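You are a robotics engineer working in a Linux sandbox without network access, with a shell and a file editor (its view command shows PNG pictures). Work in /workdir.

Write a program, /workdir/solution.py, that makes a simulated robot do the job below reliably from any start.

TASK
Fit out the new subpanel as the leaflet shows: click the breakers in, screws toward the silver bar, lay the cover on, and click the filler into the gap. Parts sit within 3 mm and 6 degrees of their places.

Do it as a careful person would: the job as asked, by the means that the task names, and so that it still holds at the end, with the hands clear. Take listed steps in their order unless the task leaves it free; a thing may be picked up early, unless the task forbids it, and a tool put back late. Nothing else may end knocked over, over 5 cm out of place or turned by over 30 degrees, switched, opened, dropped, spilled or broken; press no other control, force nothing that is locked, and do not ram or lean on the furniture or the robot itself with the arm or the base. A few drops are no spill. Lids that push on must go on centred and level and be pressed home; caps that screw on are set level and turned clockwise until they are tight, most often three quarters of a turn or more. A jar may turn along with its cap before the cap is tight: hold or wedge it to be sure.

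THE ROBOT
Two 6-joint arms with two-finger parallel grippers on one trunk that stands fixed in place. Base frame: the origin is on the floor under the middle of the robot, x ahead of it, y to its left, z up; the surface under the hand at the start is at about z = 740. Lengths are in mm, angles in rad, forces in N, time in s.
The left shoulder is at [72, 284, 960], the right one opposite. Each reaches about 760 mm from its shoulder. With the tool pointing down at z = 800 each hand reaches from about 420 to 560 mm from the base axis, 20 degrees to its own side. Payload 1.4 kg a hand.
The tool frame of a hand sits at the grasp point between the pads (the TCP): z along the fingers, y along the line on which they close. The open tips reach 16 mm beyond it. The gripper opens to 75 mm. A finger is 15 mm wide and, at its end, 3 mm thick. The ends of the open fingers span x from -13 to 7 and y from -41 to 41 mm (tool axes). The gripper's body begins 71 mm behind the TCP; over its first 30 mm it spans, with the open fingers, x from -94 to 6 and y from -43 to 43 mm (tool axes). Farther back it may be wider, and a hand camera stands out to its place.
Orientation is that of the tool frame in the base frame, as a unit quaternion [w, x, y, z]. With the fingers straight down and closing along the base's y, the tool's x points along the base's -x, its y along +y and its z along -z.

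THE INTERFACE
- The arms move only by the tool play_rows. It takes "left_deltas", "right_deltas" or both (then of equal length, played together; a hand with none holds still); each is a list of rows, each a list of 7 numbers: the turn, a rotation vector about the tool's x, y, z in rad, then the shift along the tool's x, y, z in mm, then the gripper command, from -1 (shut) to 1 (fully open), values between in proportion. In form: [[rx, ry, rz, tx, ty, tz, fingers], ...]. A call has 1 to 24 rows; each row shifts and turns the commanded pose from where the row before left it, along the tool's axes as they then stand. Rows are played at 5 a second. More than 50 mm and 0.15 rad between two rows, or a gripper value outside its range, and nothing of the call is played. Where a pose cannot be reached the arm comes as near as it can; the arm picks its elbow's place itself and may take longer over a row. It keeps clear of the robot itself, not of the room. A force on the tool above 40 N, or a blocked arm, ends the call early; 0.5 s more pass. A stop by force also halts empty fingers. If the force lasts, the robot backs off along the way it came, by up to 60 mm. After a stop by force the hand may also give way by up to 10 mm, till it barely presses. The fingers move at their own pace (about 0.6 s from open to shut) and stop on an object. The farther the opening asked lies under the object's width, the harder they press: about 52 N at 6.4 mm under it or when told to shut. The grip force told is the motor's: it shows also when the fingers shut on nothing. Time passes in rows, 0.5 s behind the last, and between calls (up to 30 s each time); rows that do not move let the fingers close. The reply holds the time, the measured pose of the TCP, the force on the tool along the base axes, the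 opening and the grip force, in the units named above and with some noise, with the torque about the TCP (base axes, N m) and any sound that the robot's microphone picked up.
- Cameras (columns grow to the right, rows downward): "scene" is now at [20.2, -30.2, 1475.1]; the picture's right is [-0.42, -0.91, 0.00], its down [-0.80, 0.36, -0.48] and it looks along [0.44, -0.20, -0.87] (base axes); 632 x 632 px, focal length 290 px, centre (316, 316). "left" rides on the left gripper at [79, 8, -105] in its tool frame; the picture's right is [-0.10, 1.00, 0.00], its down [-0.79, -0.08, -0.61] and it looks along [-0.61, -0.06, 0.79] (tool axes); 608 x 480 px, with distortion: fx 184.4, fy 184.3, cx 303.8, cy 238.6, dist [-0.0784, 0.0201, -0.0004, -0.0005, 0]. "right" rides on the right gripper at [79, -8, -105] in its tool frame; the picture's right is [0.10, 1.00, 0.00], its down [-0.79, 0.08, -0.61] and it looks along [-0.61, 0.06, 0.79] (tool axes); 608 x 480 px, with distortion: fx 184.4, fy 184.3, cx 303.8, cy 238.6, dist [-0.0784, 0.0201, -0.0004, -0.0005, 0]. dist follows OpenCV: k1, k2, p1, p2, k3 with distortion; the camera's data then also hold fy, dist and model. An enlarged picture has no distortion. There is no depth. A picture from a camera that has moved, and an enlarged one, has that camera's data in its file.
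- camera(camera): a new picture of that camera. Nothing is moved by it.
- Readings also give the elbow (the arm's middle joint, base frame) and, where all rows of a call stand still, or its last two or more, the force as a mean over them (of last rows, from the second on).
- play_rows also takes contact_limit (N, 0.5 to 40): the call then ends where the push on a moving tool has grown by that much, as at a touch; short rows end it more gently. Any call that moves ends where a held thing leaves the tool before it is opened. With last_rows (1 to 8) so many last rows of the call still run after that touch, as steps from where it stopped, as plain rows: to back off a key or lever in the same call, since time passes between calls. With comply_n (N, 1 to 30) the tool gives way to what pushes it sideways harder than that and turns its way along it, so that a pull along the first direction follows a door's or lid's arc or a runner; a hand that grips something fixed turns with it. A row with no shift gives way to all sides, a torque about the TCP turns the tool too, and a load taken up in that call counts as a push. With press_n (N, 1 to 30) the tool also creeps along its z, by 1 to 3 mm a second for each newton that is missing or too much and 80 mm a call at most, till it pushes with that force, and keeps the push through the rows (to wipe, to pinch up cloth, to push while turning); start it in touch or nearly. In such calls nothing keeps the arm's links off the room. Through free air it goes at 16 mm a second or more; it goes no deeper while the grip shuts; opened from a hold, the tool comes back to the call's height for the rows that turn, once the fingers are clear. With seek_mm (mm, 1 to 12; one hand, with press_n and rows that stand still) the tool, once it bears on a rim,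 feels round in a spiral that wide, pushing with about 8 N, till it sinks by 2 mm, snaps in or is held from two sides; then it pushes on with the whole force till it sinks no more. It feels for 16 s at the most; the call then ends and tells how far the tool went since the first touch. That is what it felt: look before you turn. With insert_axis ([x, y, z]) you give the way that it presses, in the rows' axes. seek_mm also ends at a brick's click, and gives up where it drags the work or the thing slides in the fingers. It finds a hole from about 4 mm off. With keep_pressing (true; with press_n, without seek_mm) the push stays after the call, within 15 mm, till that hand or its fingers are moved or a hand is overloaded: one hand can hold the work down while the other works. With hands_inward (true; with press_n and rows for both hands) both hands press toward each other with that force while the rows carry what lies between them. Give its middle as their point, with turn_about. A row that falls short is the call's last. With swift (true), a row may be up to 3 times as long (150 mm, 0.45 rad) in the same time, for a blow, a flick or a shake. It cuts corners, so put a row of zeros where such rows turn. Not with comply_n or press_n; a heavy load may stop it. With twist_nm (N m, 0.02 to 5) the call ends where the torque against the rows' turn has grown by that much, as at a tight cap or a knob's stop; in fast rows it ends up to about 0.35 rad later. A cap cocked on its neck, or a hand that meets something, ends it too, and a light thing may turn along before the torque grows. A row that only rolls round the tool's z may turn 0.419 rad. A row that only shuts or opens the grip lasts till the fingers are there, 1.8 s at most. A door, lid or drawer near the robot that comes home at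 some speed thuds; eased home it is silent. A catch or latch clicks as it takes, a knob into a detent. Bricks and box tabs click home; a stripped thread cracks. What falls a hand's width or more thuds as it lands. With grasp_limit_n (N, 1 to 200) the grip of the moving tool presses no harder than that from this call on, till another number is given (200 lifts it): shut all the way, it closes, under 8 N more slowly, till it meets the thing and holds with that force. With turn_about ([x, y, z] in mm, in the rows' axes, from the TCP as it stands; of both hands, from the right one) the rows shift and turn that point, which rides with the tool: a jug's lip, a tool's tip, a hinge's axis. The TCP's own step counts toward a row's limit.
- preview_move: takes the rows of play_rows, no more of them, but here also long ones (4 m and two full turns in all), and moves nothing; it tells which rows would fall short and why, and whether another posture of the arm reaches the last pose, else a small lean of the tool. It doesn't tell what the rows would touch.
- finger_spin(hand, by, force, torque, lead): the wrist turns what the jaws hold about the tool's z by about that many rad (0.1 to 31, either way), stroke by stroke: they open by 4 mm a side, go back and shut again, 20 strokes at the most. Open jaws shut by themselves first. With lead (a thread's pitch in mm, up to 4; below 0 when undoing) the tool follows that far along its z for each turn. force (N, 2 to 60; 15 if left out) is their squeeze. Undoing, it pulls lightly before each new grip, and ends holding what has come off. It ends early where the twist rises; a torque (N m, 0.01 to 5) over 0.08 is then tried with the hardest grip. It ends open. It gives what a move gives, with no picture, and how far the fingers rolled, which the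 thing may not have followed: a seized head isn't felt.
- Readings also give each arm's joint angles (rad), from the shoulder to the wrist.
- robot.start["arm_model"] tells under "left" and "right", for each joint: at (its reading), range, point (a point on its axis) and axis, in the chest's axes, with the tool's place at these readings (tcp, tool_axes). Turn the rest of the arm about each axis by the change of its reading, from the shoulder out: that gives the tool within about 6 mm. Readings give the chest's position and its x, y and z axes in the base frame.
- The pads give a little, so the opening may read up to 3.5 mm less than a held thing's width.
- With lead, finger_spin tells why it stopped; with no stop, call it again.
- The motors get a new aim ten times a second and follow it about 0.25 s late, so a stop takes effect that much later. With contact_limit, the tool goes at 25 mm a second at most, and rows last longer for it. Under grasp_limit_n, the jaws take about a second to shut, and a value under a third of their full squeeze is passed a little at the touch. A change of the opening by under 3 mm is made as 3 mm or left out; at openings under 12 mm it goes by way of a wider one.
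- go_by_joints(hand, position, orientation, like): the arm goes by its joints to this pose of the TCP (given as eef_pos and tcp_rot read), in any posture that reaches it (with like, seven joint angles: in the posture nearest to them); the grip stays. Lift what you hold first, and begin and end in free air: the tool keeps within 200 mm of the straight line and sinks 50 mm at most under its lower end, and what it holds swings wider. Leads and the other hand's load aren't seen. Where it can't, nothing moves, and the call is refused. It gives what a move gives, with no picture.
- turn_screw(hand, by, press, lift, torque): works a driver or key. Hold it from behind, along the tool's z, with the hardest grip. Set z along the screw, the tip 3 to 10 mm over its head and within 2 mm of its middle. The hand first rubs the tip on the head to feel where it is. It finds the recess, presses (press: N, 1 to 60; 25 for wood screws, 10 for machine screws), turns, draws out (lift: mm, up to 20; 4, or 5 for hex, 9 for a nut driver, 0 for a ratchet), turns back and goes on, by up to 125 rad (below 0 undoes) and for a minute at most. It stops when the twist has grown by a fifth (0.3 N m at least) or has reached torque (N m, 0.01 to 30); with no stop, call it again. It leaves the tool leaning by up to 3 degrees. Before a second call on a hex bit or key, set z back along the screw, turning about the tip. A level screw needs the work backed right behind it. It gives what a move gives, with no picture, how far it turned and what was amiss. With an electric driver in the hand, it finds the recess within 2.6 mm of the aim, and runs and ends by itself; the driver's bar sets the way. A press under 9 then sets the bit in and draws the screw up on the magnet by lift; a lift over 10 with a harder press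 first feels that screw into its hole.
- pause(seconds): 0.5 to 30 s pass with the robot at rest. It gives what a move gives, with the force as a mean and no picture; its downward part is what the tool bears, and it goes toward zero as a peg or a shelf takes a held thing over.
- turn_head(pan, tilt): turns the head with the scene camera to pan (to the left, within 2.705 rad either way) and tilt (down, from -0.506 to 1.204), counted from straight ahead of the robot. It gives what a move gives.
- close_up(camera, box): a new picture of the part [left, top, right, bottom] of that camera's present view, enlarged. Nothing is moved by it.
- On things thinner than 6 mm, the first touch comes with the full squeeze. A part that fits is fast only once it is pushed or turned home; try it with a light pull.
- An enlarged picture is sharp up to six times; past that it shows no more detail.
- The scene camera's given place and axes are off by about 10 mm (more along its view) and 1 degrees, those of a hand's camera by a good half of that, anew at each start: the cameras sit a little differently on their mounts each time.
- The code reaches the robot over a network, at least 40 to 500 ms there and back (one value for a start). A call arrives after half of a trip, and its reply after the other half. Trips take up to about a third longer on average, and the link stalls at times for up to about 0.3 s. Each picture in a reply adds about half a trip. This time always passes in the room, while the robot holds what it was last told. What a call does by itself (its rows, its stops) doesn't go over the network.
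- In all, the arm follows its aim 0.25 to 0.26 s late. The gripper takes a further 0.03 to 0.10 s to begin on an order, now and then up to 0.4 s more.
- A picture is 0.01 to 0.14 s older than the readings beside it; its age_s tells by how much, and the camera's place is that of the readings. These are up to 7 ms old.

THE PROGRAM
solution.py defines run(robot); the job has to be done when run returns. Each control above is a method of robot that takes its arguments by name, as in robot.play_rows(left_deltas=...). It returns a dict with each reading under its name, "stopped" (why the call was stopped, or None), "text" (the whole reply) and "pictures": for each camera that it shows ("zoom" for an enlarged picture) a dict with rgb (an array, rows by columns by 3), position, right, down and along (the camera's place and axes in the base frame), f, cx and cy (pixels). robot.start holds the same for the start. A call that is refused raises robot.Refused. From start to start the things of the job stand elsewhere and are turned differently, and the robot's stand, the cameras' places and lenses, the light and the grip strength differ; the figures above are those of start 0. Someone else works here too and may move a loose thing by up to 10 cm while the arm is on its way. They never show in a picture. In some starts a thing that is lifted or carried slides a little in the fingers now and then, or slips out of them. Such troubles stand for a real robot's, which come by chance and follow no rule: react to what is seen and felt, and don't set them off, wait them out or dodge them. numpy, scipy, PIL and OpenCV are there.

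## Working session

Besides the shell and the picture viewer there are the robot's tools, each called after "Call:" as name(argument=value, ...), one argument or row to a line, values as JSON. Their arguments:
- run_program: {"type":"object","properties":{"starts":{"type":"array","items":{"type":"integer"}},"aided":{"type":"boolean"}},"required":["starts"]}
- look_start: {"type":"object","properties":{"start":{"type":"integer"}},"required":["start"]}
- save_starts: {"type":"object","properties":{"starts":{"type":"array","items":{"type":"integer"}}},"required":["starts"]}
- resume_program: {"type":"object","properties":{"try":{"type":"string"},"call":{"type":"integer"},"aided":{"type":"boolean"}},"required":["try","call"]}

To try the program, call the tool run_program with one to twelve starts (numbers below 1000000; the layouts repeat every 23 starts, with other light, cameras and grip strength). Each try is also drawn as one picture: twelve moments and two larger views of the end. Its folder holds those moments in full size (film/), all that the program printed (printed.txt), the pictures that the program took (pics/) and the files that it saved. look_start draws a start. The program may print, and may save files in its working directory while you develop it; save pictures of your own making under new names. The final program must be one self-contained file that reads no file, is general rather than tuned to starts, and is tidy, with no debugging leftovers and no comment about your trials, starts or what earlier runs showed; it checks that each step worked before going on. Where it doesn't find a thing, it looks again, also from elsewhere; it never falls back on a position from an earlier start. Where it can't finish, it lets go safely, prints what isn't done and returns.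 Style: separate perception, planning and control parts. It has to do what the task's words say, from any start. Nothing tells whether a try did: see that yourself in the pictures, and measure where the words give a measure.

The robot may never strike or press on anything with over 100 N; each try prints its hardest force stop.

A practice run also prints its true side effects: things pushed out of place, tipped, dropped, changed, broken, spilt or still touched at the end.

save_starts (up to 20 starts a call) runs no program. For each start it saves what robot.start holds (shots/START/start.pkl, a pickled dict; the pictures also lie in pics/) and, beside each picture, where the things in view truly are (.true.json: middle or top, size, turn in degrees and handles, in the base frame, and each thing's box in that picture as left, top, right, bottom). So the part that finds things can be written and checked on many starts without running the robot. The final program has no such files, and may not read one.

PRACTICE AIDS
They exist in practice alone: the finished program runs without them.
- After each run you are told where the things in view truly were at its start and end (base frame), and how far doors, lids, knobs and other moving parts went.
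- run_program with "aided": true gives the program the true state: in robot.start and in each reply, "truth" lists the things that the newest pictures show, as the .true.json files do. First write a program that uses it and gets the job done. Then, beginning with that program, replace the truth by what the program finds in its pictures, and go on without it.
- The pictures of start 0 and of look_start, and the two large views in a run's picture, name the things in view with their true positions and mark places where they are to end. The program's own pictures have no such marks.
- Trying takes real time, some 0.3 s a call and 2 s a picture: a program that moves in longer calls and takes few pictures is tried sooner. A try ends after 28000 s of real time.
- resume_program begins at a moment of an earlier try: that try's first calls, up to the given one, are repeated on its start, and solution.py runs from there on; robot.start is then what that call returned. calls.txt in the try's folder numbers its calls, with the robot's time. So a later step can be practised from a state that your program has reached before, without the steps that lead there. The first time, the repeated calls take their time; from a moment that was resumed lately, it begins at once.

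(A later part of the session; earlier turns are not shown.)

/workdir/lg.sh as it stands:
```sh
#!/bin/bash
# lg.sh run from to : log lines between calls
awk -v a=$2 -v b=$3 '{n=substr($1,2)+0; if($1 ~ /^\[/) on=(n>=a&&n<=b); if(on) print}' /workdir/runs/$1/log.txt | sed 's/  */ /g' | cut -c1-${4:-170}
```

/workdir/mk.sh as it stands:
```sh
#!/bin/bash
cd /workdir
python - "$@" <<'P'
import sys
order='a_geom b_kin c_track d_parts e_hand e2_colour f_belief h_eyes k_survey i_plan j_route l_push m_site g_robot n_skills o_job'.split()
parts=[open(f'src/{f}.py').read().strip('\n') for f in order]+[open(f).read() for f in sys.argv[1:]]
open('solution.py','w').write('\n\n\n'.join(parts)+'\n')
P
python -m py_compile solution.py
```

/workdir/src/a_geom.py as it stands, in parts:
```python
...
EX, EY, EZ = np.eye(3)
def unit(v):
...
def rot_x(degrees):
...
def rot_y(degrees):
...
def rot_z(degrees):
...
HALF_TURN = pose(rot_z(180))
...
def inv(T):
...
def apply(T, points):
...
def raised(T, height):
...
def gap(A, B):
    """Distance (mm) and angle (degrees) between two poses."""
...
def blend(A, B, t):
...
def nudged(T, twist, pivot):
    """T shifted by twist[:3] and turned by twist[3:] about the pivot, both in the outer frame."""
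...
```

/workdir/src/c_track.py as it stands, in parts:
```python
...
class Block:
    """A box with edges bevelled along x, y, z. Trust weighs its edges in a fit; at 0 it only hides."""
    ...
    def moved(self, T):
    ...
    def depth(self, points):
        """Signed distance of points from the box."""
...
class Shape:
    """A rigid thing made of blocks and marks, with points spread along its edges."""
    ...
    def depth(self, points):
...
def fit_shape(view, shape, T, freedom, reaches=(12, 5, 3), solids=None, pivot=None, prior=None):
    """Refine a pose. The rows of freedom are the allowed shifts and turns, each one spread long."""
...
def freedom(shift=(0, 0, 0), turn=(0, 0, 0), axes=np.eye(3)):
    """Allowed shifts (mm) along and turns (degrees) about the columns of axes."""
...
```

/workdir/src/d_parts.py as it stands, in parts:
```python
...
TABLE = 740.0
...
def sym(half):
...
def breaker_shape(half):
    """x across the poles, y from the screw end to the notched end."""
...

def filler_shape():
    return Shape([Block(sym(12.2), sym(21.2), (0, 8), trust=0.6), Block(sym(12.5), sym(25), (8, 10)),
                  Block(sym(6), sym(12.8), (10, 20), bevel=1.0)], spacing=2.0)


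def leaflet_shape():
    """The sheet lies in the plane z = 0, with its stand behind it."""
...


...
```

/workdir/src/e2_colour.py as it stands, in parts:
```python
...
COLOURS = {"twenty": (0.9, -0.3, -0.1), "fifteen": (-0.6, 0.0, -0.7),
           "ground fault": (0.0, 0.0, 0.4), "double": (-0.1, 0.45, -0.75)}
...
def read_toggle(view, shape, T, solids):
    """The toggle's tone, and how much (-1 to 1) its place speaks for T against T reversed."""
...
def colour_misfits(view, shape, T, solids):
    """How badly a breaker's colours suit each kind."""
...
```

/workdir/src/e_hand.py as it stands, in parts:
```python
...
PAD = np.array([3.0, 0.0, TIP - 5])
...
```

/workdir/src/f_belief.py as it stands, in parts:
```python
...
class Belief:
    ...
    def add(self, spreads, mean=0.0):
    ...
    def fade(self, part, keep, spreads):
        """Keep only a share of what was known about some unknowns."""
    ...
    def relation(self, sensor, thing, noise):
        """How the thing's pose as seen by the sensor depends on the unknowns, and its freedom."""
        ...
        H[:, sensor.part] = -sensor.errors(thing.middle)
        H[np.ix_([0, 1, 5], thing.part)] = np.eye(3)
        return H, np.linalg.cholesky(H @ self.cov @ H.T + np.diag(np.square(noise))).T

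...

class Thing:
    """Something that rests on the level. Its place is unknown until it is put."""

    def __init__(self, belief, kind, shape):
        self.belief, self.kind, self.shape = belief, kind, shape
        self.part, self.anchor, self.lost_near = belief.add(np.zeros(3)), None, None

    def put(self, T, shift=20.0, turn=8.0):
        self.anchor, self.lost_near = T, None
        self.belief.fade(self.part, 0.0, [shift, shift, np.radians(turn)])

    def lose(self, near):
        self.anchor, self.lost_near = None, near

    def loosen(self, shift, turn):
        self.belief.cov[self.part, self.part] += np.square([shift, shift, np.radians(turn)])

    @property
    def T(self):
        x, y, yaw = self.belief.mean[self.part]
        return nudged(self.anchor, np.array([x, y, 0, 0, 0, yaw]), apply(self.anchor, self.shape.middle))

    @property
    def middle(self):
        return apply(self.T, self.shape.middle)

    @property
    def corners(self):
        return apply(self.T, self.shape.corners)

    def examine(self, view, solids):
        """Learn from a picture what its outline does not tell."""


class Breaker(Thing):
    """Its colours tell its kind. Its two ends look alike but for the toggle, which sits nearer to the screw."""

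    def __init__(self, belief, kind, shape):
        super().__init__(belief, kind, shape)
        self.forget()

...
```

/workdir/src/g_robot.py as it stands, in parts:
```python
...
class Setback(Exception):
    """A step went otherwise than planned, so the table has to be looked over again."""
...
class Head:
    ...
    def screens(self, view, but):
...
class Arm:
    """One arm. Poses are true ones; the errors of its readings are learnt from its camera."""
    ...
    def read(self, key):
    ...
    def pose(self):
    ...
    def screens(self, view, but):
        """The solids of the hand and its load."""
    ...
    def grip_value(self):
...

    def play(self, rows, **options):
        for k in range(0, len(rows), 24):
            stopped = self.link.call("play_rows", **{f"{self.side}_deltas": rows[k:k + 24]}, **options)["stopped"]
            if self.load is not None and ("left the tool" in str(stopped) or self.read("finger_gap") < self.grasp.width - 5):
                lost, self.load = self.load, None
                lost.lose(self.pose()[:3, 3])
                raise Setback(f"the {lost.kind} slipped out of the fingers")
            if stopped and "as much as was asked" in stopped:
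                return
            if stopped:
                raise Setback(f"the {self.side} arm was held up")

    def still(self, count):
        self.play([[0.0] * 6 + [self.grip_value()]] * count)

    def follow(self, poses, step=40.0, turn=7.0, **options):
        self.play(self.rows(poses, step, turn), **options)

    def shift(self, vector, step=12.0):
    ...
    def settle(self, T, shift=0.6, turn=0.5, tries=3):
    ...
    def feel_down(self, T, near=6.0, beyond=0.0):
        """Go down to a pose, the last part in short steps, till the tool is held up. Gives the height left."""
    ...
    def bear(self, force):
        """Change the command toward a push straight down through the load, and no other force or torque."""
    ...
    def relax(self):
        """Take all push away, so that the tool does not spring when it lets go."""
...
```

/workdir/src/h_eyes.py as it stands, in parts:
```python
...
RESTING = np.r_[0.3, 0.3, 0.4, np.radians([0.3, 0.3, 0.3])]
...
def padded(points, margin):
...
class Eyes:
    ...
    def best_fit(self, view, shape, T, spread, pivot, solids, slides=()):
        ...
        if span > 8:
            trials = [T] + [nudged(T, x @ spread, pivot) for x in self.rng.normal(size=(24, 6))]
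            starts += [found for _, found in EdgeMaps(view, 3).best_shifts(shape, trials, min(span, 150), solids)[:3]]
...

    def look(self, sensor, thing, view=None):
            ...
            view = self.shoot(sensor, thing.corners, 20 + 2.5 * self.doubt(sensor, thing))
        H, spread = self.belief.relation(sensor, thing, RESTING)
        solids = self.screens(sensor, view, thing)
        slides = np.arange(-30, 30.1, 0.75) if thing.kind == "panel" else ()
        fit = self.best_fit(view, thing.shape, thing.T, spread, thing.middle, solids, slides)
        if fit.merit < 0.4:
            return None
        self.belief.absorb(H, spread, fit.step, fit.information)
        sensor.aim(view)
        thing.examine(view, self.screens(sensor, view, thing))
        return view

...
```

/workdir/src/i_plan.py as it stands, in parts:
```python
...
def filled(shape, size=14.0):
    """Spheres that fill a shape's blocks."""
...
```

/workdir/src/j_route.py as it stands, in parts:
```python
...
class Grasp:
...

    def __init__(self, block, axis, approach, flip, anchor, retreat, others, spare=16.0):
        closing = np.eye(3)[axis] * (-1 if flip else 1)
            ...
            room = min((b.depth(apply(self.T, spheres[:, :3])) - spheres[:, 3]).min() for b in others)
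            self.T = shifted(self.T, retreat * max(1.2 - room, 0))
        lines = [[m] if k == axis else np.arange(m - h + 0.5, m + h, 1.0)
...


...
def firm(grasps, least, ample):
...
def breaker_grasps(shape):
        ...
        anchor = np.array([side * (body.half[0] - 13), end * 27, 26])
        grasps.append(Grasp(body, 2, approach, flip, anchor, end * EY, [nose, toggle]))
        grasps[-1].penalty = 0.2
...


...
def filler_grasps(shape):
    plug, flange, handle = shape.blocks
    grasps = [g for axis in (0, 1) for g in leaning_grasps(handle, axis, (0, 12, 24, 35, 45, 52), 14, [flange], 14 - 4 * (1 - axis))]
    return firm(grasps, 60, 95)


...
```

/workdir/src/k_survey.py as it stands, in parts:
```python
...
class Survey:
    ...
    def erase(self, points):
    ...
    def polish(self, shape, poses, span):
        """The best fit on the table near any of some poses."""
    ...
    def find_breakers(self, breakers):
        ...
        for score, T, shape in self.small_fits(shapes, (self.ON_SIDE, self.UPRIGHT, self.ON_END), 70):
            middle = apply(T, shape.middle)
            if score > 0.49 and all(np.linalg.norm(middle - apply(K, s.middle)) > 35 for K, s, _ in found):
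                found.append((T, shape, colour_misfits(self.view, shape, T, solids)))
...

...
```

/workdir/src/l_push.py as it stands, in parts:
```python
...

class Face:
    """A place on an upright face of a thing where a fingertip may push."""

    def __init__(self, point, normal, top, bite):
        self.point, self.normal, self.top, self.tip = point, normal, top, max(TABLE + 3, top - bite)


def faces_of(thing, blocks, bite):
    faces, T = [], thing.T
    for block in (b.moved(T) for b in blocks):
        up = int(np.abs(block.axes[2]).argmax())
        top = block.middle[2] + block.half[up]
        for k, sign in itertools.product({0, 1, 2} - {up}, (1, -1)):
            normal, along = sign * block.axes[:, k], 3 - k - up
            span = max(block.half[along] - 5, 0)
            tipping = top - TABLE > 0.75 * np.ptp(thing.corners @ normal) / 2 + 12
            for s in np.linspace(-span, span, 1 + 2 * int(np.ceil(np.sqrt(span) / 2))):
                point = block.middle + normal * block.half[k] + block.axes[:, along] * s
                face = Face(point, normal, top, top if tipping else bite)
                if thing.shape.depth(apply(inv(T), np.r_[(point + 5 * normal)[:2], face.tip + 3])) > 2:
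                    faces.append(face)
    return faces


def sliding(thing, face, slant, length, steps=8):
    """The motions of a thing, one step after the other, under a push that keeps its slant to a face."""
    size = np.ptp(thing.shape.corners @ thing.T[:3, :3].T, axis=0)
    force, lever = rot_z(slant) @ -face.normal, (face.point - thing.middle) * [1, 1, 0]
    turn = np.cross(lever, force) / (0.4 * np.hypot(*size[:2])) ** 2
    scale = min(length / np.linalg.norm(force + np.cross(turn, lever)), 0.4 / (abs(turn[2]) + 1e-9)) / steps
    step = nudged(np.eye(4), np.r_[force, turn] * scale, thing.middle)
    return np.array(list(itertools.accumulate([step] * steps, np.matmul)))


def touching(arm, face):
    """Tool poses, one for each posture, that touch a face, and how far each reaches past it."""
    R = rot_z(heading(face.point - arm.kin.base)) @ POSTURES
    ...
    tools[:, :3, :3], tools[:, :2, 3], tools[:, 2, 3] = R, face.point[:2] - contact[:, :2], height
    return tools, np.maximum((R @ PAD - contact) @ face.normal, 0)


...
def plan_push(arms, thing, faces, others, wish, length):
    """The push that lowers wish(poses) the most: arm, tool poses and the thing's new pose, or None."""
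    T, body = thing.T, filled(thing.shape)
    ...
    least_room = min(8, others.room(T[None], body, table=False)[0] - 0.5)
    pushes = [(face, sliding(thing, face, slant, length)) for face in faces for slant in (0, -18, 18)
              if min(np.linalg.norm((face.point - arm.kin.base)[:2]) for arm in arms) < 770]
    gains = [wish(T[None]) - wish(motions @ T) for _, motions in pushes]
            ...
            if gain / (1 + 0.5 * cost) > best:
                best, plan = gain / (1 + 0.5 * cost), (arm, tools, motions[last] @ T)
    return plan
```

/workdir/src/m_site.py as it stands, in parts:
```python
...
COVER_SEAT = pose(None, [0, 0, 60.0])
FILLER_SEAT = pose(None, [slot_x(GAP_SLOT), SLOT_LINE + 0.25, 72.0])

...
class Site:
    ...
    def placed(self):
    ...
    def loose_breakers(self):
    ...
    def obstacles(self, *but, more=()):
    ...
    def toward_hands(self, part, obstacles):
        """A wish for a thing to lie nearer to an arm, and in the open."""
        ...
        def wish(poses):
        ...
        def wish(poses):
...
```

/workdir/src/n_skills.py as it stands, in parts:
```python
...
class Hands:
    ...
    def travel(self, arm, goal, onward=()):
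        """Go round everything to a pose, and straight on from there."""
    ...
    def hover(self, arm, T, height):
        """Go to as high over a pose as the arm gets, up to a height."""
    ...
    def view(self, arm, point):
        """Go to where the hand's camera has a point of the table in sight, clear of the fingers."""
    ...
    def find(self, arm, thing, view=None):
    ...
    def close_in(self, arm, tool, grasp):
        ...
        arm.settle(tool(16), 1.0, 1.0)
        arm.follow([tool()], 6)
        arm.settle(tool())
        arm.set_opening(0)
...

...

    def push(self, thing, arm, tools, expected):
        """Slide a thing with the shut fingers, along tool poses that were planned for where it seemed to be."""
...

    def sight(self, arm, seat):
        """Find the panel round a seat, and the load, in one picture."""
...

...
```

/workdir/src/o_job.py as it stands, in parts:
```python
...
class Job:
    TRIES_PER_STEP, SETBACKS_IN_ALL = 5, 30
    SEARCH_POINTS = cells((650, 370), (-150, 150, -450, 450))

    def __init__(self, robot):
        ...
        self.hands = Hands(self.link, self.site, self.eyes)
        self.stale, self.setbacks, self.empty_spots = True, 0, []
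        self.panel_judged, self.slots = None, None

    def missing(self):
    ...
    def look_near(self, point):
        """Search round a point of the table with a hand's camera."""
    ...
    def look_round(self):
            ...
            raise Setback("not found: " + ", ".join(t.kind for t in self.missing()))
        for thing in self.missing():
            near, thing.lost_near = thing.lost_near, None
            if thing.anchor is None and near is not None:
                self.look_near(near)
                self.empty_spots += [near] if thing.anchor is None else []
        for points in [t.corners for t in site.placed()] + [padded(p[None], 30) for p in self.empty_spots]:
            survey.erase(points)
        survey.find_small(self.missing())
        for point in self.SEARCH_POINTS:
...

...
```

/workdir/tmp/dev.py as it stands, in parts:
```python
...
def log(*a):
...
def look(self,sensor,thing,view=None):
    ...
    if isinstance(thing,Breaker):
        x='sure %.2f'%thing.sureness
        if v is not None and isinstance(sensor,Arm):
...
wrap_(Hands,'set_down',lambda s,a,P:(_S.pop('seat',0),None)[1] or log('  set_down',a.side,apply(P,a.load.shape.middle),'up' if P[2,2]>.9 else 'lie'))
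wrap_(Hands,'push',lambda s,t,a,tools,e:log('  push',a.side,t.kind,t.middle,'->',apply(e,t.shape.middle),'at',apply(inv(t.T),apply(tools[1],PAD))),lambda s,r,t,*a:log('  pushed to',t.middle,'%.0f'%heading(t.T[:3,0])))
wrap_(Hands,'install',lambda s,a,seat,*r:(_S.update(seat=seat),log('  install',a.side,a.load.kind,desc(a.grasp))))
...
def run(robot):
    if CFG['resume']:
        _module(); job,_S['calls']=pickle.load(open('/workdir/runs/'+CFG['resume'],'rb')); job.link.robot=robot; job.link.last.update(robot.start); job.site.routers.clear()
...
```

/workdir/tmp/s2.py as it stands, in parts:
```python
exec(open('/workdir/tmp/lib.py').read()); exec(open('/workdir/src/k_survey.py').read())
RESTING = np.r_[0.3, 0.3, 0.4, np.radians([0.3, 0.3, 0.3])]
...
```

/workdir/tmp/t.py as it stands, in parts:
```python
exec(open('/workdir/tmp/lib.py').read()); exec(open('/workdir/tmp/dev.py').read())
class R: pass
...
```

```bash
cd /workdir; cat > tmp/ed.py <<'E'
def sub(f,a,b,n=1):
    f='/workdir/'+f
    s=open(f).read(); assert a in s,(f,a); open(f,'w').write(s.replace(a,b,n))
def between(f,a,b,new):
    f='/workdir/'+f
    s=open(f).read(); i=s.index(a); j=len(s) if b is None else s.index(b,i+1); open(f,'w').write(s[:i]+new+s[j:])
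E
python - <<'E'
exec(open('tmp/ed.py').read())
between('src/d_parts.py','def filler_shape','def leaflet_shape','''def filler_shape():
    return Shape([Block(sym(12.4), sym(20.9), (0, 10), bevel=(1, 1, 0), trust=0.6), Block(sym(12.4), sym(25), (10, 11.7)),
                  Block(sym(6), sym(12.8), (11.7, 19.7), bevel=0.3, trust=0.5)], spacing=2.0)


''')
sub('src/m_site.py','SLOT_LINE + 0.25, 72.0])','SLOT_LINE + 0.25, 71.3])')
sub('src/j_route.py','(0, 12, 24, 35, 45, 52), 14, [flange]','(0, 12, 24, 35, 45, 52), 15, [flange]')
# 6-DoF things and twins
sub('src/f_belief.py','H[np.ix_([0, 1, 5], thing.part)] = np.eye(3)','H[:, thing.part] = np.eye(6)')
between('src/f_belief.py','class Thing:',None,'''class Thing:
    """Something that rests level on the table, or else lies astray in any pose. Its place is unknown until it is put."""

    def __init__(self, belief, kind, shape):
        self.belief, self.kind, self.shape = belief, kind, shape
        self.part, self.anchor, self.lost_near, self.astray = belief.add(np.zeros(6)), None, None, False

    def spreads(self, shift, turn):
        return np.repeat([shift, np.radians(turn)], 3) * (1 if self.astray else np.array([1, 1, 0, 0, 0, 1]))

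    def put(self, T, shift=20.0, turn=8.0, astray=False):
        self.anchor, self.lost_near, self.astray = T, None, astray
        self.belief.fade(self.part, 0.0, self.spreads(shift, turn))

    def lose(self, near):
        self.anchor, self.lost_near = None, near

    def loosen(self, shift, turn):
        self.belief.cov[self.part, self.part] += self.spreads(shift, turn) ** 2

    @property
    def T(self):
        return nudged(self.anchor, self.belief.mean[self.part], apply(self.anchor, self.shape.middle))

    @property
    def middle(self):
        return apply(self.T, self.shape.middle)

    @property
    def corners(self):
        return apply(self.T, self.shape.corners)

    def reconsider(self, view, fit, solids):
        """Change over to a look-alike pose if that suits the pictures better. Gives whether it did."""
        return False

    def examine(self, view, solids):
        """Learn from a picture what its outline does not tell."""


def best_twin(view, shape, T, solids, level=True):
    """Of the turns that leave a breaker's body in place but not its nose, the one that fits best, and its score."""
    body, lowest = shape.blocks[0], lambda P: apply(P, shape.corners)[:, 2].min()
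    turns = [rot_x(180)] + ([rot_y(90), rot_y(-90)] if body.half[0] > 20 else [])
    twins = [pose(R, body.middle - R @ body.middle) for R in turns]
    return max([(twin, fit_shape(view, shape, T @ twin, freedom(1, 1), (4, 3), solids).score) for twin in twins
                if not level or lowest(T @ twin) > lowest(T) - 3], key=lambda entry: entry[1], default=(None, 0.0))


class Breaker(Thing):
    """Its colours tell its kind. Its two ends look alike but for the toggle, which sits nearer to the screw."""

    def __init__(self, belief, kind, shape):
        super().__init__(belief, kind, shape)
        self.forget()

    def forget(self):
        self.sure_of_nose, self.sure_of_ends, self.misfits = 0.02, 0.0, dict.fromkeys(COLOURS, 0.0)

    def reconsider(self, view, fit, solids):
        twin, score = best_twin(view, self.shape, fit.T, solids, not self.astray)
        self.sure_of_nose = min(self.sure_of_nose + fit.score - score, 0.4)
        if self.sure_of_nose >= 0:
            return False
        self.anchor = self.anchor @ twin
        self.forget()
        return True

    def examine(self, view, solids):
        self.sure_of_ends += read_toggle(view, self.shape, self.T, solids)[1]
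        if self.sure_of_ends < 0:
            self.anchor, self.sure_of_ends = self.anchor @ HALF_TURN, -self.sure_of_ends
        for kind, misfit in colour_misfits(view, self.shape, self.T, solids).items():
            self.misfits[kind] += misfit
''')
sub('src/h_eyes.py','''        H, spread = self.belief.relation(sensor, thing, RESTING)
        solids = self.screens(sensor, view, thing)
        slides = np.arange(-30, 30.1, 0.75) if thing.kind == "panel" else ()
        fit = self.best_fit(view, thing.shape, thing.T, spread, thing.middle, solids, slides)
        if fit.merit < 0.4:
''','''        solids = self.screens(sensor, view, thing)
        slides = np.arange(-30, 30.1, 0.75) if thing.kind == "panel" else ()
        for last in (False, True):
            H, spread = self.belief.relation(sensor, thing, RESTING)
            fit = self.best_fit(view, thing.shape, thing.T, spread, thing.middle, solids, slides)
            if last or fit.merit < 0.3 or not thing.reconsider(view, fit, solids):
                break
        if fit.merit < 0.4:
''')
sub('src/h_eyes.py','self.rng.normal(size=(24, 6))','self.rng.normal(size=(24 if span < 60 else 60, 6))')
sub('src/k_survey.py','''            middle = apply(T, shape.middle)
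            if score > 0.49''','''            twin, twin_score = best_twin(self.view, shape, T, solids)
            if twin_score > score + 0.02:
                score, T = max((score, T), self.polish(shape, [T @ twin], 6), key=lambda f: f[0])
            middle = apply(T, shape.middle)
            if score > 0.49''')
# slips and touches
between('src/g_robot.py','    def play(self','    def still(self','''    def play(self, rows, **options):
        """Play rows. Gives whether they ended early at a touch."""
        while rows:
            stopped = self.link.call("play_rows", **{f"{self.side}_deltas": rows[:24]}, **options)["stopped"] or ""
            rows = rows[24:]
            if self.load is not None and ("left the tool" in stopped or self.read("finger_gap") < self.grasp.width - 5):
                lost, self.load, self.opening = self.load, None, self.grasp.opening
                lost.lose(self.pose()[:3, 3])
                for _ in range(2):
                    self.link.call("play_rows", **{f"{self.side}_deltas": [[0.0] * 6 + [self.grip_value()]] * 3})
                raise Setback(f"the {lost.kind} slipped out of the fingers")
            if "as much as was asked" in stopped:
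                return True
            if stopped:
                raise Setback(f"the {self.side} arm was held up")
        return False

''')
sub('src/g_robot.py','        self.play(self.rows(poses, step, turn), **options)','        return self.play(self.rows(poses, step, turn), **options)')
sub('src/n_skills.py','''        arm.follow([tool()], 6)
''','''        if arm.follow([tool()], 5, contact_limit=20):
            raise Setback("the fingers met something on the way in")
''')
sub('src/j_route.py','retreat, others, spare=16.0):','retreat, others, spare=16.0, margin=1.2):')
sub('src/j_route.py','max(1.2 - room, 0)','max(margin - room, 0)')
sub('src/j_route.py','end * EY, [nose, toggle]))','end * EY, [nose, toggle], margin=3.0))')
# drags
between('src/l_push.py','class Face:','def sliding','''class Face:
    """A place where a fingertip may bear on a thing: on a side, to push it, or on its top, to drag it."""

    def __init__(self, point, normal, top, tip):
        self.point, self.normal, self.top, self.tip = point, normal, top, tip
        self.on_top = normal[2] > 0.9
        self.directions = [rot_z(a) @ EX for a in range(0, 360, 20)] if self.on_top else [rot_z(a) @ -normal for a in (0, -15, 15)]


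def faces_of(thing, blocks, bite):
    faces, T, size = [], thing.T, np.ptp(thing.shape.corners @ thing.T[:3, :3].T, axis=0)
    free = lambda point, room: thing.shape.depth(apply(inv(T), point)) > room
    spread = lambda span: np.linspace(-span, span, 1 + 2 * int(np.ceil(np.sqrt(span) / 2))) if span > 0 else [0.0]
    for block in (b.moved(T) for b in blocks):
        up = int(np.abs(block.axes[2]).argmax())
        top, level = block.middle[2] + block.half[up], sorted({0, 1, 2} - {up})
        for k, sign in itertools.product(level, (1, -1)):
            normal, along = sign * block.axes[:, k], 3 - k - up
            tipping = top - TABLE > 0.75 * np.ptp(thing.corners @ normal) / 2 + 12
            for s in spread(block.half[along] - 5):
                point = block.middle + normal * block.half[k] + block.axes[:, along] * s
                tip = TABLE + 3 if tipping else max(TABLE + 3, top - bite)
                if free(np.r_[(point + 5 * normal)[:2], tip + 3], 2):
                    faces.append(Face(point, normal, top, tip))
        if top - TABLE < 0.4 * np.hypot(*size[:2]) and block.half[level].min() > 5:
            for s in itertools.product(*(spread(h - 22) for h in block.half[level])):
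                point = np.r_[(block.middle + block.axes[:, level] @ s)[:2], top]
                if free(point + 6 * EZ, 5.5):
                    faces.append(Face(point, EZ, np.inf, top))
    return faces


''')
between('src/l_push.py','def sliding','def touching','''def sliding(thing, face, force, length, steps=8):
    """The motions of a thing, one step after the other, under a force that keeps its direction in the thing."""
    size = np.ptp(thing.shape.corners @ thing.T[:3, :3].T, axis=0)
    lever = (face.point - thing.middle) * [1, 1, 0]
    turn = np.cross(lever, force) / (0.4 * np.hypot(*size[:2])) ** 2 * (0.6 if face.on_top else 1)
    scale = min(length / np.linalg.norm(force + np.cross(turn, lever)), 0.4 / (abs(turn[2]) + 1e-9)) / steps
    step = nudged(np.eye(4), np.r_[force, turn] * scale, thing.middle)
    return np.array(list(itertools.accumulate([step] * steps, np.matmul)))


''')
sub('src/l_push.py','''    return tools, np.maximum((R @ PAD - contact) @ face.normal, 0)
''','''    overhang = np.linalg.norm(R @ PAD - contact, axis=1) - 6 if face.on_top else (R @ PAD - contact) @ face.normal
    return tools, np.maximum(overhang, 0) * (8 if face.on_top else 1)
''')
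sub('src/l_push.py','''    """Tool poses, one for each posture, that touch a face, and how far each reaches past it."""''','''    """Tool poses, one for each posture, that touch a face, and how far from its tip each does so."""''')
sub('src/l_push.py','''    pushes = [(face, sliding(thing, face, slant, length)) for face in faces for slant in (0, -18, 18)
''','''    pushes = [(face, sliding(thing, face, force, length * (1 + face.on_top))) for face in faces for force in face.directions
''')
sub('src/l_push.py','''best, plan = gain / (1 + 0.5 * cost), (arm, tools, motions[last] @ T)''','''best, plan = gain / (1 + 0.5 * cost), (arm, face.on_top, tools, motions[last] @ T)''')
sub('src/l_push.py','''"""The push that lowers wish(poses) the most: arm, tool poses and the thing's new pose, or None."""''','''"""The stroke that lowers wish(poses) the most: arm, whether it drags, tool poses and the thing's new pose, or None."""''')
between('src/n_skills.py','    def push(self','    def sight(self','''    def shove_along(self, arm, start, way):
        if arm.feel_down(start, 10) > 4:
            raise Setback("the fingers do not get down beside what they are to push")
        for part in np.array_split(way, -(-len(way) // 3)):
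            arm.follow(part, 8)
        arm.settle(way[-1], 2.0, 2.0)
        arm.bear(0)
        arm.bear(0)
        arm.shift(5 * unit((start - way[-1])[:3, 3]))

    def drag_along(self, arm, start, way, press):
        if not -9 < arm.feel_down(start, 2, 17) < 11:
            raise Setback("the fingers do not come down on what they are to drag")
        for T in [*way, way[-1]]:
            sink = 0.35 * (press - arm.read("force")[2])
            arm.follow([raised(T, arm.pose()[2, 3] - T[2, 3] - sink)], 8)
        arm.relax()

    def push(self, thing, arm, drags, tools, expected):
        """Slide a thing with the shut fingers, along tool poses that were planned for where it seemed to be."""
        planned = thing.T
        arm.opening = 0.0
        self.hover(arm, tools[0], 30)
        thing.loosen(4, 3)
        self.find(arm, thing)
        if gap(planned, thing.T)[0] > 20:
            return
        self.travel(arm, thing.T @ inv(planned) @ tools[0])
        self.find(arm, thing)
        above, start, *way = thing.T @ inv(planned) @ np.array(tools)
        expected = thing.T @ inv(planned) @ expected
        arm.follow([raised(start, 22)], 8)
        arm.settle(raised(start, 22), 1.0, 1.0)
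        try:
            if drags:
                self.drag_along(arm, start, way, 13 if thing is self.site.cover else 7)
            else:
                self.shove_along(arm, start, way)
        finally:
            arm.shift(45 * EZ)
        thing.put(blend(thing.T, expected, 0.8), 6 + 0.25 * gap(thing.T, expected)[0], 10)
        self.view(arm, thing.middle)
        self.find(arm, thing)

''')
sub('src/o_job.py','''[padded(p[None], 30) for p in self.empty_spots]:''','''[padded(p[None], 30) for p in self.empty_spots]:''')
sub('src/o_job.py','''        for thing in self.missing():
            near, thing.lost_near = thing.lost_near, None
            if thing.anchor is None and near is not None:
                self.look_near(near)
                self.empty_spots += [near] if thing.anchor is None else []
        for points in [t.corners for t in site.placed()] + [padded(p[None], 30) for p in self.empty_spots]:
            survey.erase(points)
''','''        for thing in self.missing():
            if thing.anchor is None and thing.lost_near is not None:
                self.look_near(thing.lost_near)
        for thing in site.placed():
            survey.erase(thing.corners)
''')
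sub('src/o_job.py','self.stale, self.setbacks, self.empty_spots = True, 0, []','self.stale, self.setbacks = True, 0')
sub('src/o_job.py','TRIES_PER_STEP, SETBACKS_IN_ALL = 5, 30','TRIES_PER_STEP, SETBACKS_IN_ALL = 7, 36')
sub('tmp/dev.py',"x='sure %.2f'%thing.sureness","x='sure %.1f %.2f'%(thing.sure_of_ends,thing.sure_of_nose)")
sub('tmp/dev.py',"lambda s,t,a,tools,e:log('  push',","lambda s,t,a,dr,tools,e:log('  drag' if dr else '  push',")
sub('tmp/dev.py',"    if CFG['resume']:","    if CFG.get('main'): _S['job']=job=Job(robot); return CFG['main'](job)\n    if CFG['resume']:")
E
python - <<'E'
import sys; sys.path.insert(0,'tmp')
from lib import *
print([(int(g.area),round(g.penalty,2)) for g in filler_grasps(filler_shape())])
print([(int(g.area),g.width) for g in breaker_grasps(breaker_shape(12.6)) if g.width>51])
E
cat tmp/off.py
```

```text
[(81, np.float64(0.14)), (76, np.float64(0.19)), (71, np.float64(0.24)), (70, np.float64(0.25)), (78, np.float64(0.17)), (60, np.float64(0.35)), (60, np.float64(0.35)), (76, np.float64(0.19)), (68, np.float64(0.27)), (71, np.float64(0.24)), (77, np.float64(0.18)), (86, np.float64(0.09)), (66, np.float64(0.29)), (66, np.float64(0.29))]
[(231, np.float64(52.0)), (197, np.float64(52.0)), (180, np.float64(52.0)), (166, np.float64(52.0)), (145, np.float64(52.0)), (196, np.float64(52.0)), (202, np.float64(52.0)), (147, np.float64(52.0)), (198, np.float64(52.0)), (203, np.float64(52.0)), (231, np.float64(52.0)), (200, np.float64(52.0)), (180, np.float64(52.0)), (166, np.float64(52.0)), (145, np.float64(52.0)), (196, np.float64(52.0)), (202, np.float64(52.0)), (231, np.float64(52.0)), (197, np.float64(52.0)), (180, np.float64(52.0)), (166, np.float64(52.0)), (231, np.float64(52.0)), (200, np.float64(52.0)), (180, np.float64(52.0)), (166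, np.float64(52.0)), (147, np.float64(52.0)), (198, np.float64(52.0)), (203, np.float64(52.0))]
exec(open('/workdir/tmp/lib.py').read()); exec(open('/workdir/tmp/maps.py').read().split('\n',1)[1].split("if __name__")[0])
def desc(h):
    arm,g=h; d=g.T[:3,2]; return arm.side[0]+('N%+.0f'%np.degrees(np.arctan2(-d[0]-d[1],-d[2])) if g.width<51 else 'H')
def world(n):
    class R: start=pickle.load(open(f'/workdir/shots/{n}/start.pkl','rb'))
    L=Link(R); B=Belief(); arms=[Arm(L,B,h) for h in('left','right')]; S=Site(B,arms); lay=pickle.load(open(f'/workdir/tmp/layout{n}.pkl','rb'))
    for t,(k,T) in zip(S.things,lay): t.put(T,1,1)
    S.mark_spots(); return S
def shove(S,part,wish,blocks,bite,length):
    t0=time.time(); p=plan_push(S.arms,part,faces_of(part,blocks,bite),S.obstacles(part),wish,length)
    if p is None: print('   NO PUSH',part.kind); return False
    m=part.middle; loc=apply(inv(part.T),apply(p[1][1],PAD)); part.put(p[2]); print('   push',part.kind,p[0].side,'at',loc.round(),'elev %.0f'%np.degrees(np.arcsin(-p[1][0][2,2])),m[:2].round(),'->',part.middle[:2].round(),'%.1fs'%(time.time()-t0)); return True
def bring(S,parts,goal,tag):
    t0=time.time(); Ro=S.router(parts[0])
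    for k in range(8):
        rs=[(*Ro.route(Ro.costs_at(p.T,S.obstacles(p)),goal,S.obstacles(p)),p) for p in parts]
        c,st,p=min(rs,key=lambda r:r[0])
        if np.isfinite(c): print(' ',tag,p.kind,'goal %.1f total %.1f'%(goal.min(),c),*[desc(Ro.holds[k]) for k,_ in st],'%.0fs'%(time.time()-t0)); return p,st
        p=min(parts,key=lambda p:S.toward_hands(p,S.obstacles(p))(p.T[None])[0])
        if not shove(S,p,S.toward_hands(p,S.obstacles(p)),p.shape.blocks,14,{'cover':90,'filler':30}.get(p.kind,50)): break
    print('  FAIL',tag,goal.min()); return p,None
if __name__=='__main__':
  for n in map(int,sys.argv[1:]):
    S=world(n); t0=time.time(); G=S.handy_panel_pose(); print('LAYOUT',n,S.panel.T[:2,3].round(),G[:2,3].round(),'%.0fs'%(time.time()-t0))
    if gap(G,S.panel.T)[0]>1:
        while True:
            lane,way=S.in_the_way(G)
            if not way: break
            p=way[0]; Ro=S.router(p); c,st=Ro.route(Ro.costs_at(p.T,S.obstacles(p)),np.zeros(len(Ro.holds)),S.obstacles(p,more=lane),1)
            if not st: print('  cannot clear',p.kind); S.things.remove(p); continue
            p.put(st[0][1]); print('  clear',p.kind,desc(Ro.holds[st[0][0]]),p.middle.round())
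        while gap(G,S.panel.T)[0]>15 and shove(S,S.panel,S.toward_pose(G),S.panel.shape.blocks[:4],16,130): pass
    for slot in S.slot_order():
        ps=S.loose(LEAFLET[slot]); goal=S.router(ps[0]).costs_at(S.panel.T@breaker_seat(slot),S.obstacles(),80)
        p,st=bring(S,ps,goal,slot); S.attach(p,breaker_seat(slot)); S.filled.append(slot)
    for p,seat in ((S.cover,COVER_SEAT),(S.filler,FILLER_SEAT)):
        goal=S.router(p).costs_at(S.panel.T@seat,S.obstacles(p),60); bring(S,[p],goal,''); S.attach(p,seat)
```

```bash
cd /workdir; python - <<'E'
exec(open('tmp/ed.py').read())
sub('src/j_route.py','return firm(grasps, 60, 95)','return firm(grasps, 45, 80)')
sub('tmp/off.py',"loc=apply(inv(part.T),apply(p[1][1],PAD)); part.put(p[2]); print('   push',part.kind,p[0].side,'at',loc.round(),'elev %.0f'%np.degrees(np.arcsin(-p[1][0][2,2]))","loc=apply(inv(part.T),apply(p[2][1],PAD)); part.put(p[3]); print('   drag' if p[1] else '   push',part.kind,p[0].side,'at',loc.round(),'elev %.0f'%np.degrees(np.arcsin(-p[2][0][2,2]))")
sub('tmp/off.py',"S.filled.append(slot)","S.filled[slot]=p")
sub('tmp/off.py',"if np.isfinite(c): print(","if np.isfinite(c): (p.kind in('cover','filler') or c>5) and print(")
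E
python - <<'E'
import sys; sys.path.insert(0,'tmp')
from lib import *
print([(int(g.width),int(np.degrees(np.arctan2(-g.T[0,2]-g.T[1,2],-g.T[2,2]))),int(g.area)) for g in filler_grasps(filler_shape())])
E
(python tmp/off.py 0 1 2 3 4 5 > tmp/o1.txt &  python tmp/off.py 6 7 8 9 10 11 > tmp/o2.txt; wait); cat tmp/o1.txt tmp/o2.txt | sed 's/  */ /g'
```

```text
[(12, -52, 56), (12, -45, 81), (12, -35, 76), (12, -24, 71), (12, -12, 70), (12, 0, 78), (12, 12, 60), (12, 24, 50), (12, 35, 45), (12, 45, 49), (12, 52, 47), (12, -52, 47), (12, -35, 46), (12, -24, 51), (12, -12, 60), (12, 0, 76), (12, 12, 68), (12, 24, 71), (12, 35, 77), (12, 45, 86), (12, 52, 58), (25, -45, 48), (25, -35, 45), (25, -24, 48), (25, -12, 54), (25, 0, 66), (25, 12, 56), (25, 24, 52), (25, 35, 48), (25, 45, 51), (25, -45, 51), (25, -35, 48), (25, -24, 52), (25, -12, 56), (25, 0, 66), (25, 12, 54), (25, 24, 48), (25, 35, 45), (25, 45, 48)]
LAYOUT 0 [ 429. -278.] [ 429. -278.] 1s
 drag fifteen right at [ 22. -14. 24.] elev 20 [ 617. -704.] -> [ 540. -640.] 0.1s
 drag cover left at [-137. -30. 20.] elev 46 [726. 78.] -> [547. 83.] 1.0s
 cover goal 0.7 total 2.1 lN-33 rN+0 1s
 drag filler right at [ 0. -3. 29.] elev 20 [ 483. -796.] -> [ 437. -757.] 0.1s
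 filler goal 0.5 total 1.2 rN-35 0s
LAYOUT 1 [586. -29.] [486. 1.] 2s
 clear ground fault lN+90 [315. 422. 753.]
 clear twenty lH [270. 107. 753.]
 clear fifteen rH [ 270. -343. 753.]
 push panel right at [28. 87. 59.] elev 70 [586. -29.] -> [496. 9.] 0.2s
 drag cover left at [-70. -31. 19.] elev 31 [743. 353.] -> [574. 409.] 2.0s
 cover goal 0.7 total 1.7 lN-33 lN+24 2s
 filler goal 0.7 total 2.3 rN+0 lN+24 1s
LAYOUT 2 [ 395. -198.] [ 395. -198.] 1s
 drag cover left at [68. 75. 19.] elev 25 [684. 155.] -> [515. 215.] 1.5s
 cover goal 0.7 total 1.8 lN+0 rN+0 2s
 filler goal 0.4 total 0.6 rN+0 0s
LAYOUT 3 [591. -60.] [471. -60.] 2s
 push panel right at [ -1. -86. 58.] elev 85 [591. -60.] -> [477. -53.] 0.1s
 drag cover left at [47. 66. 19.] elev 31 [789. 340.] -> [610. 343.] 1.0s
 cover goal 0.9 total 3.5 lN+24 rN+33 1s
 filler goal 0.7 total 0.9 rN-12 0s
LAYOUT 4 [553. -74.] [413. -74.] 2s
 clear twenty rH [ 540. -344. 753.]
 clear twenty lN+58 [270. 241. 777.]
 clear twenty lN+58 [270. 331. 778.]
 push panel right at [ -4. -88. 58.] elev 85 [553. -74.] -> [423. -68.] 0.1s
 drag cover left at [145. -2. 19.] elev 31 [735. 283.] -> [556. 287.] 1.1s
 drag cover left at [ 47. -75. 19.] elev 25 [556. 287.] -> [476. 313.] 1.6s
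 NO PUSH cover
 FAIL 0.6940563427400216
 filler goal 0.6 total 2.2 rN+45 rN+0 1s
LAYOUT 5 [ 455. -227.] [ 455. -227.] 1s
 drag cover left at [-22. -68. 19.] elev 25 [776. 146.] -> [606. 206.] 0.8s
 drag cover left at [ 66. -58. 19.] elev 31 [606. 206.] -> [463. 219.] 1.1s
 cover goal 0.7 total 1.7 lN-12 rN+0 2s
 drag filler right at [-0. 3. 29.] elev 20 [ 723. -606.] -> [ 667. -585.] 0.1s
 filler goal 0.5 total 2.7 rN+45 rN+0 8s
LAYOUT 6 [578. -34.] [418. -64.] 2s
 clear twenty rN+45 [ 405. -369. 777.]
 clear ground fault rN+45 [ 495. -504. 777.]
 clear fifteen rH [ 270. -324. 753.]
 push panel right at [ -0. -86. 58.] elev 85 [578. -34.] -> [448. -38.] 0.3s
 push panel left at [ 19. -88. 58.] elev 85 [448. -38.] -> [417. -48.] 0.1s
 push panel left at [-162. 24. 59.] elev 70 [417. -48.] -> [418. -64.] 0.1s
 drag fifteen right at [23. -6. 28.] elev 46 [ 640. -264.] -> [ 547. -300.] 0.2s
 drag cover left at [-22. 86. 19.] elev 25 [782. 345.] -> [602. 345.] 0.8s
 cover goal 0.7 total 2.9 lN-12 rN+24 1s
 filler goal 0.6 total 1.2 rN-35 0s
LAYOUT 7 [ 543. -116.] [ 543. -116.] 2s
 drag fifteen right at [23. 1. 24.] elev 46 [ 681. -438.] -> [ 581. -441.] 0.1s
 drag cover left at [-2. 63. 19.] elev 25 [681. 338.] -> [501. 336.] 1.2s
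 cover goal 0.7 total 2.2 lN+0 rN-12 1s
 filler goal 0.7 total 2.5 rN+12 rN+24 9s
LAYOUT 8 [ 370. -201.] [ 370. -201.] 1s
 drag twenty right at [23. 7. 26.] elev 70 [ 602. -258.] -> [ 556. -346.] 0.7s
 drag cover left at [91. 80. 19.] elev 25 [737. 116.] -> [568. 177.] 1.4s
 cover goal 0.7 total 1.9 lN+12 rN+0 1s
 filler goal 0.5 total 2.4 rN+45 rN+0 6s
LAYOUT 9 [595. -61.] [435. -91.] 2s
 clear fifteen rH [ 270. -514. 753.]
 clear fifteen rN+45 [ 495. -379. 777.]
 push panel right at [ 0. -86. 58.] elev 85 [595. -61.] -> [466. -77.] 0.1s
 push panel left at [ 28. -88. 58.] elev 70 [466. -77.] -> [436. -89.] 0.1s
 drag twenty right at [-23. -14. 28.] elev 46 [ 644. -318.] -> [ 549. -343.] 0.2s
 drag cover left at [-146. -18. 19.] elev 25 [778. 352.] -> [598. 352.] 0.8s
 cover goal 0.7 total 3.0 lN-24 rN+33 1s
 filler goal 0.7 total 0.8 rN+0 0s
LAYOUT 10 [ 422. -249.] [ 422. -249.] 1s
 drag twenty left at [ 22. -15. 23.] elev 20 [289. -64.] -> [381. -25.] 0.4s
 drag cover left at [-21. 85. 19.] elev 31 [725. 192.] -> [546. 196.] 1.0s
 cover goal 0.7 total 1.7 lN-12 rN+0 1s
 filler goal 0.5 total 1.3 rN-35 0s
LAYOUT 11 [ 492. -245.] [ 492. -245.] 1s
 drag cover left at [-146. 50. 20.] elev 46 [743. 167.] -> [564. 170.] 0.9s
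 cover goal 0.7 total 1.9 lN-12 rN+0 1s
 filler goal 0.4 total 2.1 rN-45 rN+35 3s
```

```bash
cd /workdir; cat > tmp/cfg.py <<'E'
def main(job):
    job.attempt(job.prepare); s=job.site
    far=max(s.loose_breakers(),key=lambda b:min(np.linalg.norm(b.middle-a.kin.base) for a in s.arms))
    for p in (s.cover,s.filler,far):
        job.attempt(lambda: job.shove(p,s.toward_hands(p,s.obstacles(p))))
CFG['main']=main
_follow2=Arm.follow
def follow2(self,poses,step=40.,turn=7.,**k):
    r=_follow2(self,poses,step,turn,**k)
    if step==8 and len(poses)==1: log('      at',self.pose()[:3,3],'want',poses[-1][:3,3],self.read('force'))
    return r
Arm.follow=follow2
E
./mk.sh tmp/dev.py tmp/cfg.py
```

```text
(no output)
```

Call:
run_program(
  starts=[5],
  aided=true,
)

```text
start 5: the program ran to its end; ended at 262 s after 154 calls; force stops 0; side effects: none; picture: runs/026_start5/film.png
truly, at the start (base frame, mm): new subpanel middle [455.0, -227.0, 774.0], turned -10.0 degrees; subpanel cover middle [776.0, 146.0, 750.0], turned -95.0 degrees; double breaker middle [496.0, 255.0, 765.0], turned 34.0 degrees; twenty amp breaker middle [514.0, -3.0, 752.0], turned -106.0 degrees; fifteen amp breaker middle [540.0, -665.0, 752.0], turned -44.0 degrees; ground fault breaker middle [521.0, 178.0, 752.0], turned -147.0 degrees; twenty amp breaker middle [379.0, 60.0, 752.0], turned 11.0 degrees; fifteen amp breaker middle [493.0, -554.0, 752.0], turned 151.0 degrees; fifteen amp breaker middle [394.0, -695.0, 752.0], turned -113.0 degrees; twenty amp breaker middle [488.0, -446.0, 752.0], turned 110.0 degrees; filler plate middle [723.0, -606.0, 750.0], turned -125.0 degrees
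truly, at the end (base frame, mm): new subpanel middle [455.0, -227.0, 774.0], turned -10.0 degrees; subpanel cover middle [852.0, 176.0, 750.0], turned -95.0 degrees; double breaker middle [496.0, 255.0, 765.0], turned 34.0 degrees; twenty amp breaker middle [514.0, -3.0, 752.0], turned -106.0 degrees; fifteen amp breaker middle [467.0, -654.0, 752.0], turned -49.0 degrees; ground fault breaker middle [521.0, 178.0, 752.0], turned -147.0 degrees; twenty amp breaker middle [379.0, 60.0, 752.0], turned 11.0 degrees; fifteen amp breaker middle [493.0, -554.0, 752.0], turned 151.0 degrees; fifteen amp breaker middle [394.0, -695.0, 752.0], turned -113.0 degrees; twenty amp breaker middle [488.0, -446.0, 752.0], turned 110.0 degrees; filler plate middle [668.0, -586.0, 750.0], turned -125.0 degrees
[39] Setback: the cover is not where it was
```

```bash
cd /workdir; ./lg.sh 026_start5 20 400 140 | grep -v "look head"
```

```text
[20 43] look left panel #2 sc 0.75 least 0.71 merit 0.74 moved [-1.2 2. -1. ] 0.3deg 
[27 62] mount right True [ 0.4 2.1 12.1] 0.4
[28 62] look right panel #3 sc 0.70 least 0.64 merit 0.68 moved [11.1 -0.8 1.6] 4.4deg 
[30 66] look right panel #4 sc 0.77 least 0.75 merit 0.76 moved [-2.2 -1. -0.6] 0.6deg 
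[30 66] STEP <lambda> real 51
[30 66] drag left cover [779.7 150.3 750.6] -> [668.5 225.4 750.6] at [-141.3 -67.6 19.6]
[36 82] look left cover #5 sc 0.63 least 0.59 merit 0.62 moved [-8.4 -2.5 -2. ] 0.6deg 
[39 86] look left cover #6 sc 0.18 least 0.11 merit 0.15 moved [1.7 1.3 2.8] 0.4deg T:[58. 18.] tilt0 FAILED
[39 86] PRINT Setback: the cover is not where it was
[51 98] survey [('lea', [855, -307]), ('pan', [452, -225]), ('cov', [862, 179]), ('fil', [722, -609]), ('dou', [495, 260]), ('twe', [512, 0]
[51 98] drag left cover [861.8 179.3 750.6] -> [750.7 229.8 750.6] at [ 46.4 -85.6 20.2]
[55 124] look left cover #7 sc 0.56 least 0.53 merit 0.55 moved [-8.8 -1.5 -2.4] 0.4deg 
[57 126] look left cover #8 sc 0.53 least 0.50 merit 0.51 moved [-0.3 -2.6 -0.6] 0.2deg 
[58 129] at [759.7 139.6 788.1] want [759.7 140.1 788.5] [-7.3, 1.5, 1.9]
[72 144] feel left -8.1 [-5.4, 1.7, 8.6]
[73 146] at [740.8 148.6 759.3] want [739.4 149.8 756.8] [6.4, -2.0, 4.7]
[74 147] at [714.7 159.7 749.8] want [719.5 160.1 756.4] [8.8, -2.9, 2.2]
[75 149] at [698. 169.2 749. ] want [699.9 171.1 746. ] [6.4, -2.9, 2.0]
[76 150] at [680.5 180.9 748.9] want [680.6 182.6 745.1] [7.0, -2.3, 2.4]
[77 151] at [662.7 193.4 748.8] want [661.7 194.7 745.2] [6.1, -2.7, 2.2]
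[78 153] at [643.5 205.8 748.7] want [643.1 207.4 745. ] [5.7, -3.7, 2.6]
[79 154] at [643.1 206.8 747.6] want [643.1 207.4 745. ] [1.0, -3.2, 6.7]
[80 155] bear 0.0 [-0.6, -1.4, 6.0] [-0.02, -0.01, -0.06] 
[81 157] bear -1.0 [-6.4, 0.1, 4.2] [-0.04, -0.09, -0.08] 
[82 158] bear -1.0 [-0.8, 0.3, -1.0] [-0.03, -0.07, 0.04] 
[86 165] look left cover #9 sc 0.56 least 0.54 merit 0.53 moved [ 84.4 -42. -1.2] 7.8deg 
[86 165] pushed to [850.1 176.9 750.6] -95
[86 165] STEP <lambda> real 112
[86 165] drag right filler [ 721.4 -607.9 749.9] -> [ 665.1 -587.4 749.9] at [-2.5 2.1 29. ]
[91 182] look right filler #10 sc 0.62 least 0.51 merit 0.60 moved [-1.3 2. -3.4] 1.8deg 
[93 184] look right filler #11 sc 0.57 least 0.43 merit 0.55 moved [2.1 1.9 0.5] 0.5deg 
[94 186] at [ 711.7 -599.1 794.7] want [ 712.1 -598.5 795.3] [-10.8, 3.5, 2.5]
[106 199] feel left -7.4 [-6.1, 2.0, 8.7]
[107 200] at [ 706.7 -596.4 767.1] want [ 705. -595.8 766.4] [7.3, -2.6, 1.6]
[108 202] at [ 698.7 -592.6 767.2] want [ 698. -593.2 765.2] [8.0, -2.6, 1.3]
[109 203] at [ 692.1 -590.6 766.8] want [ 691. -590.5 765.2] [5.4, -1.7, 2.0]
[110 204] at [ 684.7 -587.1 766.8] want [ 684. -587.9 765. ] [5.7, -2.9, 2.8]
[111 205] at [ 677.7 -585.8 766. ] want [ 677. -585.2 765.3] [3.8, -1.7, 3.0]
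[112 206] at [ 669.4 -583.1 766.4] want [ 669.9 -582.6 764.6] [4.9, -0.6, 3.2]
[113 208] at [ 663.3 -580.3 766.3] want [ 662.9 -579.9 765.1] [5.4, -0.7, 4.3]
[114 209] at [ 655.9 -576.8 766.1] want [ 655.9 -577.3 765.3] [3.9, -1.1, 4.3]
[115 210] at [ 655.7 -576.9 765.6] want [ 655.9 -577.3 765.1] [-1.8, -0.2, 6.5]
[116 211] bear 0.0 [-1.4, 0.4, 3.6] [-0.02, -0.11, 0.02] 
[117 212] bear -1.0 [6.7, -2.4, -1.1] [0.08, 0.02, 0.03] 
[121 219] look right filler #12 sc 0.63 least 0.51 merit 0.62 moved [-9.9 -0.1 -1.3] 0.8deg 
[121 219] pushed to [ 667.5 -589.1 749.9] 55
[121 219] STEP <lambda> real 139
[121 219] drag right fifteen [ 535.8 -664.2 752.6] -> [ 465.7 -653.6 752.6] at [22.7 2.3 57.1]
[124 224] look right fifteen #13 sc 0.69 least 0.65 merit 0.68 moved [-2.6 -2.5 3.4] 0.9deg sure 1.2 0.40 col t5.9 f0.3 g4.3 d3.5 
[126 226] look right fifteen #14 sc 0.70 least 0.67 merit 0.70 moved [ 0.1 0.6 -0.3] 0.3deg sure 1.8 0.40 col t5.7 f0.5 g4.1 d3.6 
[127 229] at [ 535.2 -679.1 803.9] want [ 536.6 -677.6 804.5] [-0.3, 1.3, 0.7]
[139 242] feel left -8.8 [-4.5, 2.1, 6.4]
[140 243] at [ 532.3 -678. 775. ] want [ 525.4 -677.8 773.4] [5.5, -2.5, 1.0]
[141 244] at [ 518.2 -678.1 774.5] want [ 514.3 -677.4 772.9] [5.4, -1.2, 4.2]
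[142 246] at [ 501.7 -677.1 775.1] want [ 503.2 -676.5 773.5] [5.8, -1.6, 2.5]
[143 247] at [ 492.8 -676.1 774.8] want [ 492.1 -675. 773.5] [5.2, -1.9, 4.2]
[144 248] at [ 480.9 -673.6 775.1] want [ 481.1 -673. 773.8] [4.7, -1.4, 4.4]
[145 249] at [ 469.5 -670.4 775. ] want [ 470.3 -670.4 774.2] [4.1, -0.7, 3.6]
[146 250] at [ 460.6 -667.8 775. ] want [ 459.6 -667.3 773.8] [5.6, -1.3, 4.1]
[147 252] at [ 460.3 -667.5 774.8] want [ 459.6 -667.3 774. ] [4.5, -0.4, 5.2]
[148 253] bear 0.0 [-0.4, 0.2, 2.6] [-0.05, -0.09, -0.05] 
[149 254] bear -1.0 [-1.5, 0.6, 1.6] [-0.07, -0.01, -0.04] 
[150 255] bear -1.0 [5.5, -2.4, -2.1] [-0.04, -0.04, -0.01] 
[154 261] look right fifteen #15 sc 0.77 least 0.67 merit 0.75 moved [-14.9 1.7 -0.7] 12.0deg sure 2.3 0.40 col t6.3 f0.2 g4.7 d3.5 
[154 261] pushed to [ 462. -659.3 752.6] 75
```

```bash
cd /workdir; python - <<'E'
exec(open('tmp/ed.py').read())
between('src/n_skills.py','    def drag_along','    def push(self','''    def drag_along(self, arm, start, way, press):
        if not -15 < arm.feel_down(start, 0, 16) < 2:
            raise Setback("the fingers do not come down on what they are to drag")
        height = arm.pose()[2, 3]
        for T in [arm.pose()] * 3 + way + way[-1:]:
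            here = arm.pose()[2, 3]
            if here < height - 8:
                break
            arm.follow([raised(T, here - T[2, 3] - 0.55 * (press - arm.read("force")[2]))], 8)
        arm.relax()

''')
sub('src/n_skills.py','13 if thing is self.site.cover else 7','19 if thing is self.site.cover else 7')
sub('tmp/cfg.py','(s.cover,s.filler,far)','(s.cover,s.cover)')
E
./mk.sh tmp/dev.py tmp/cfg.py
```

```text
(no output)
```

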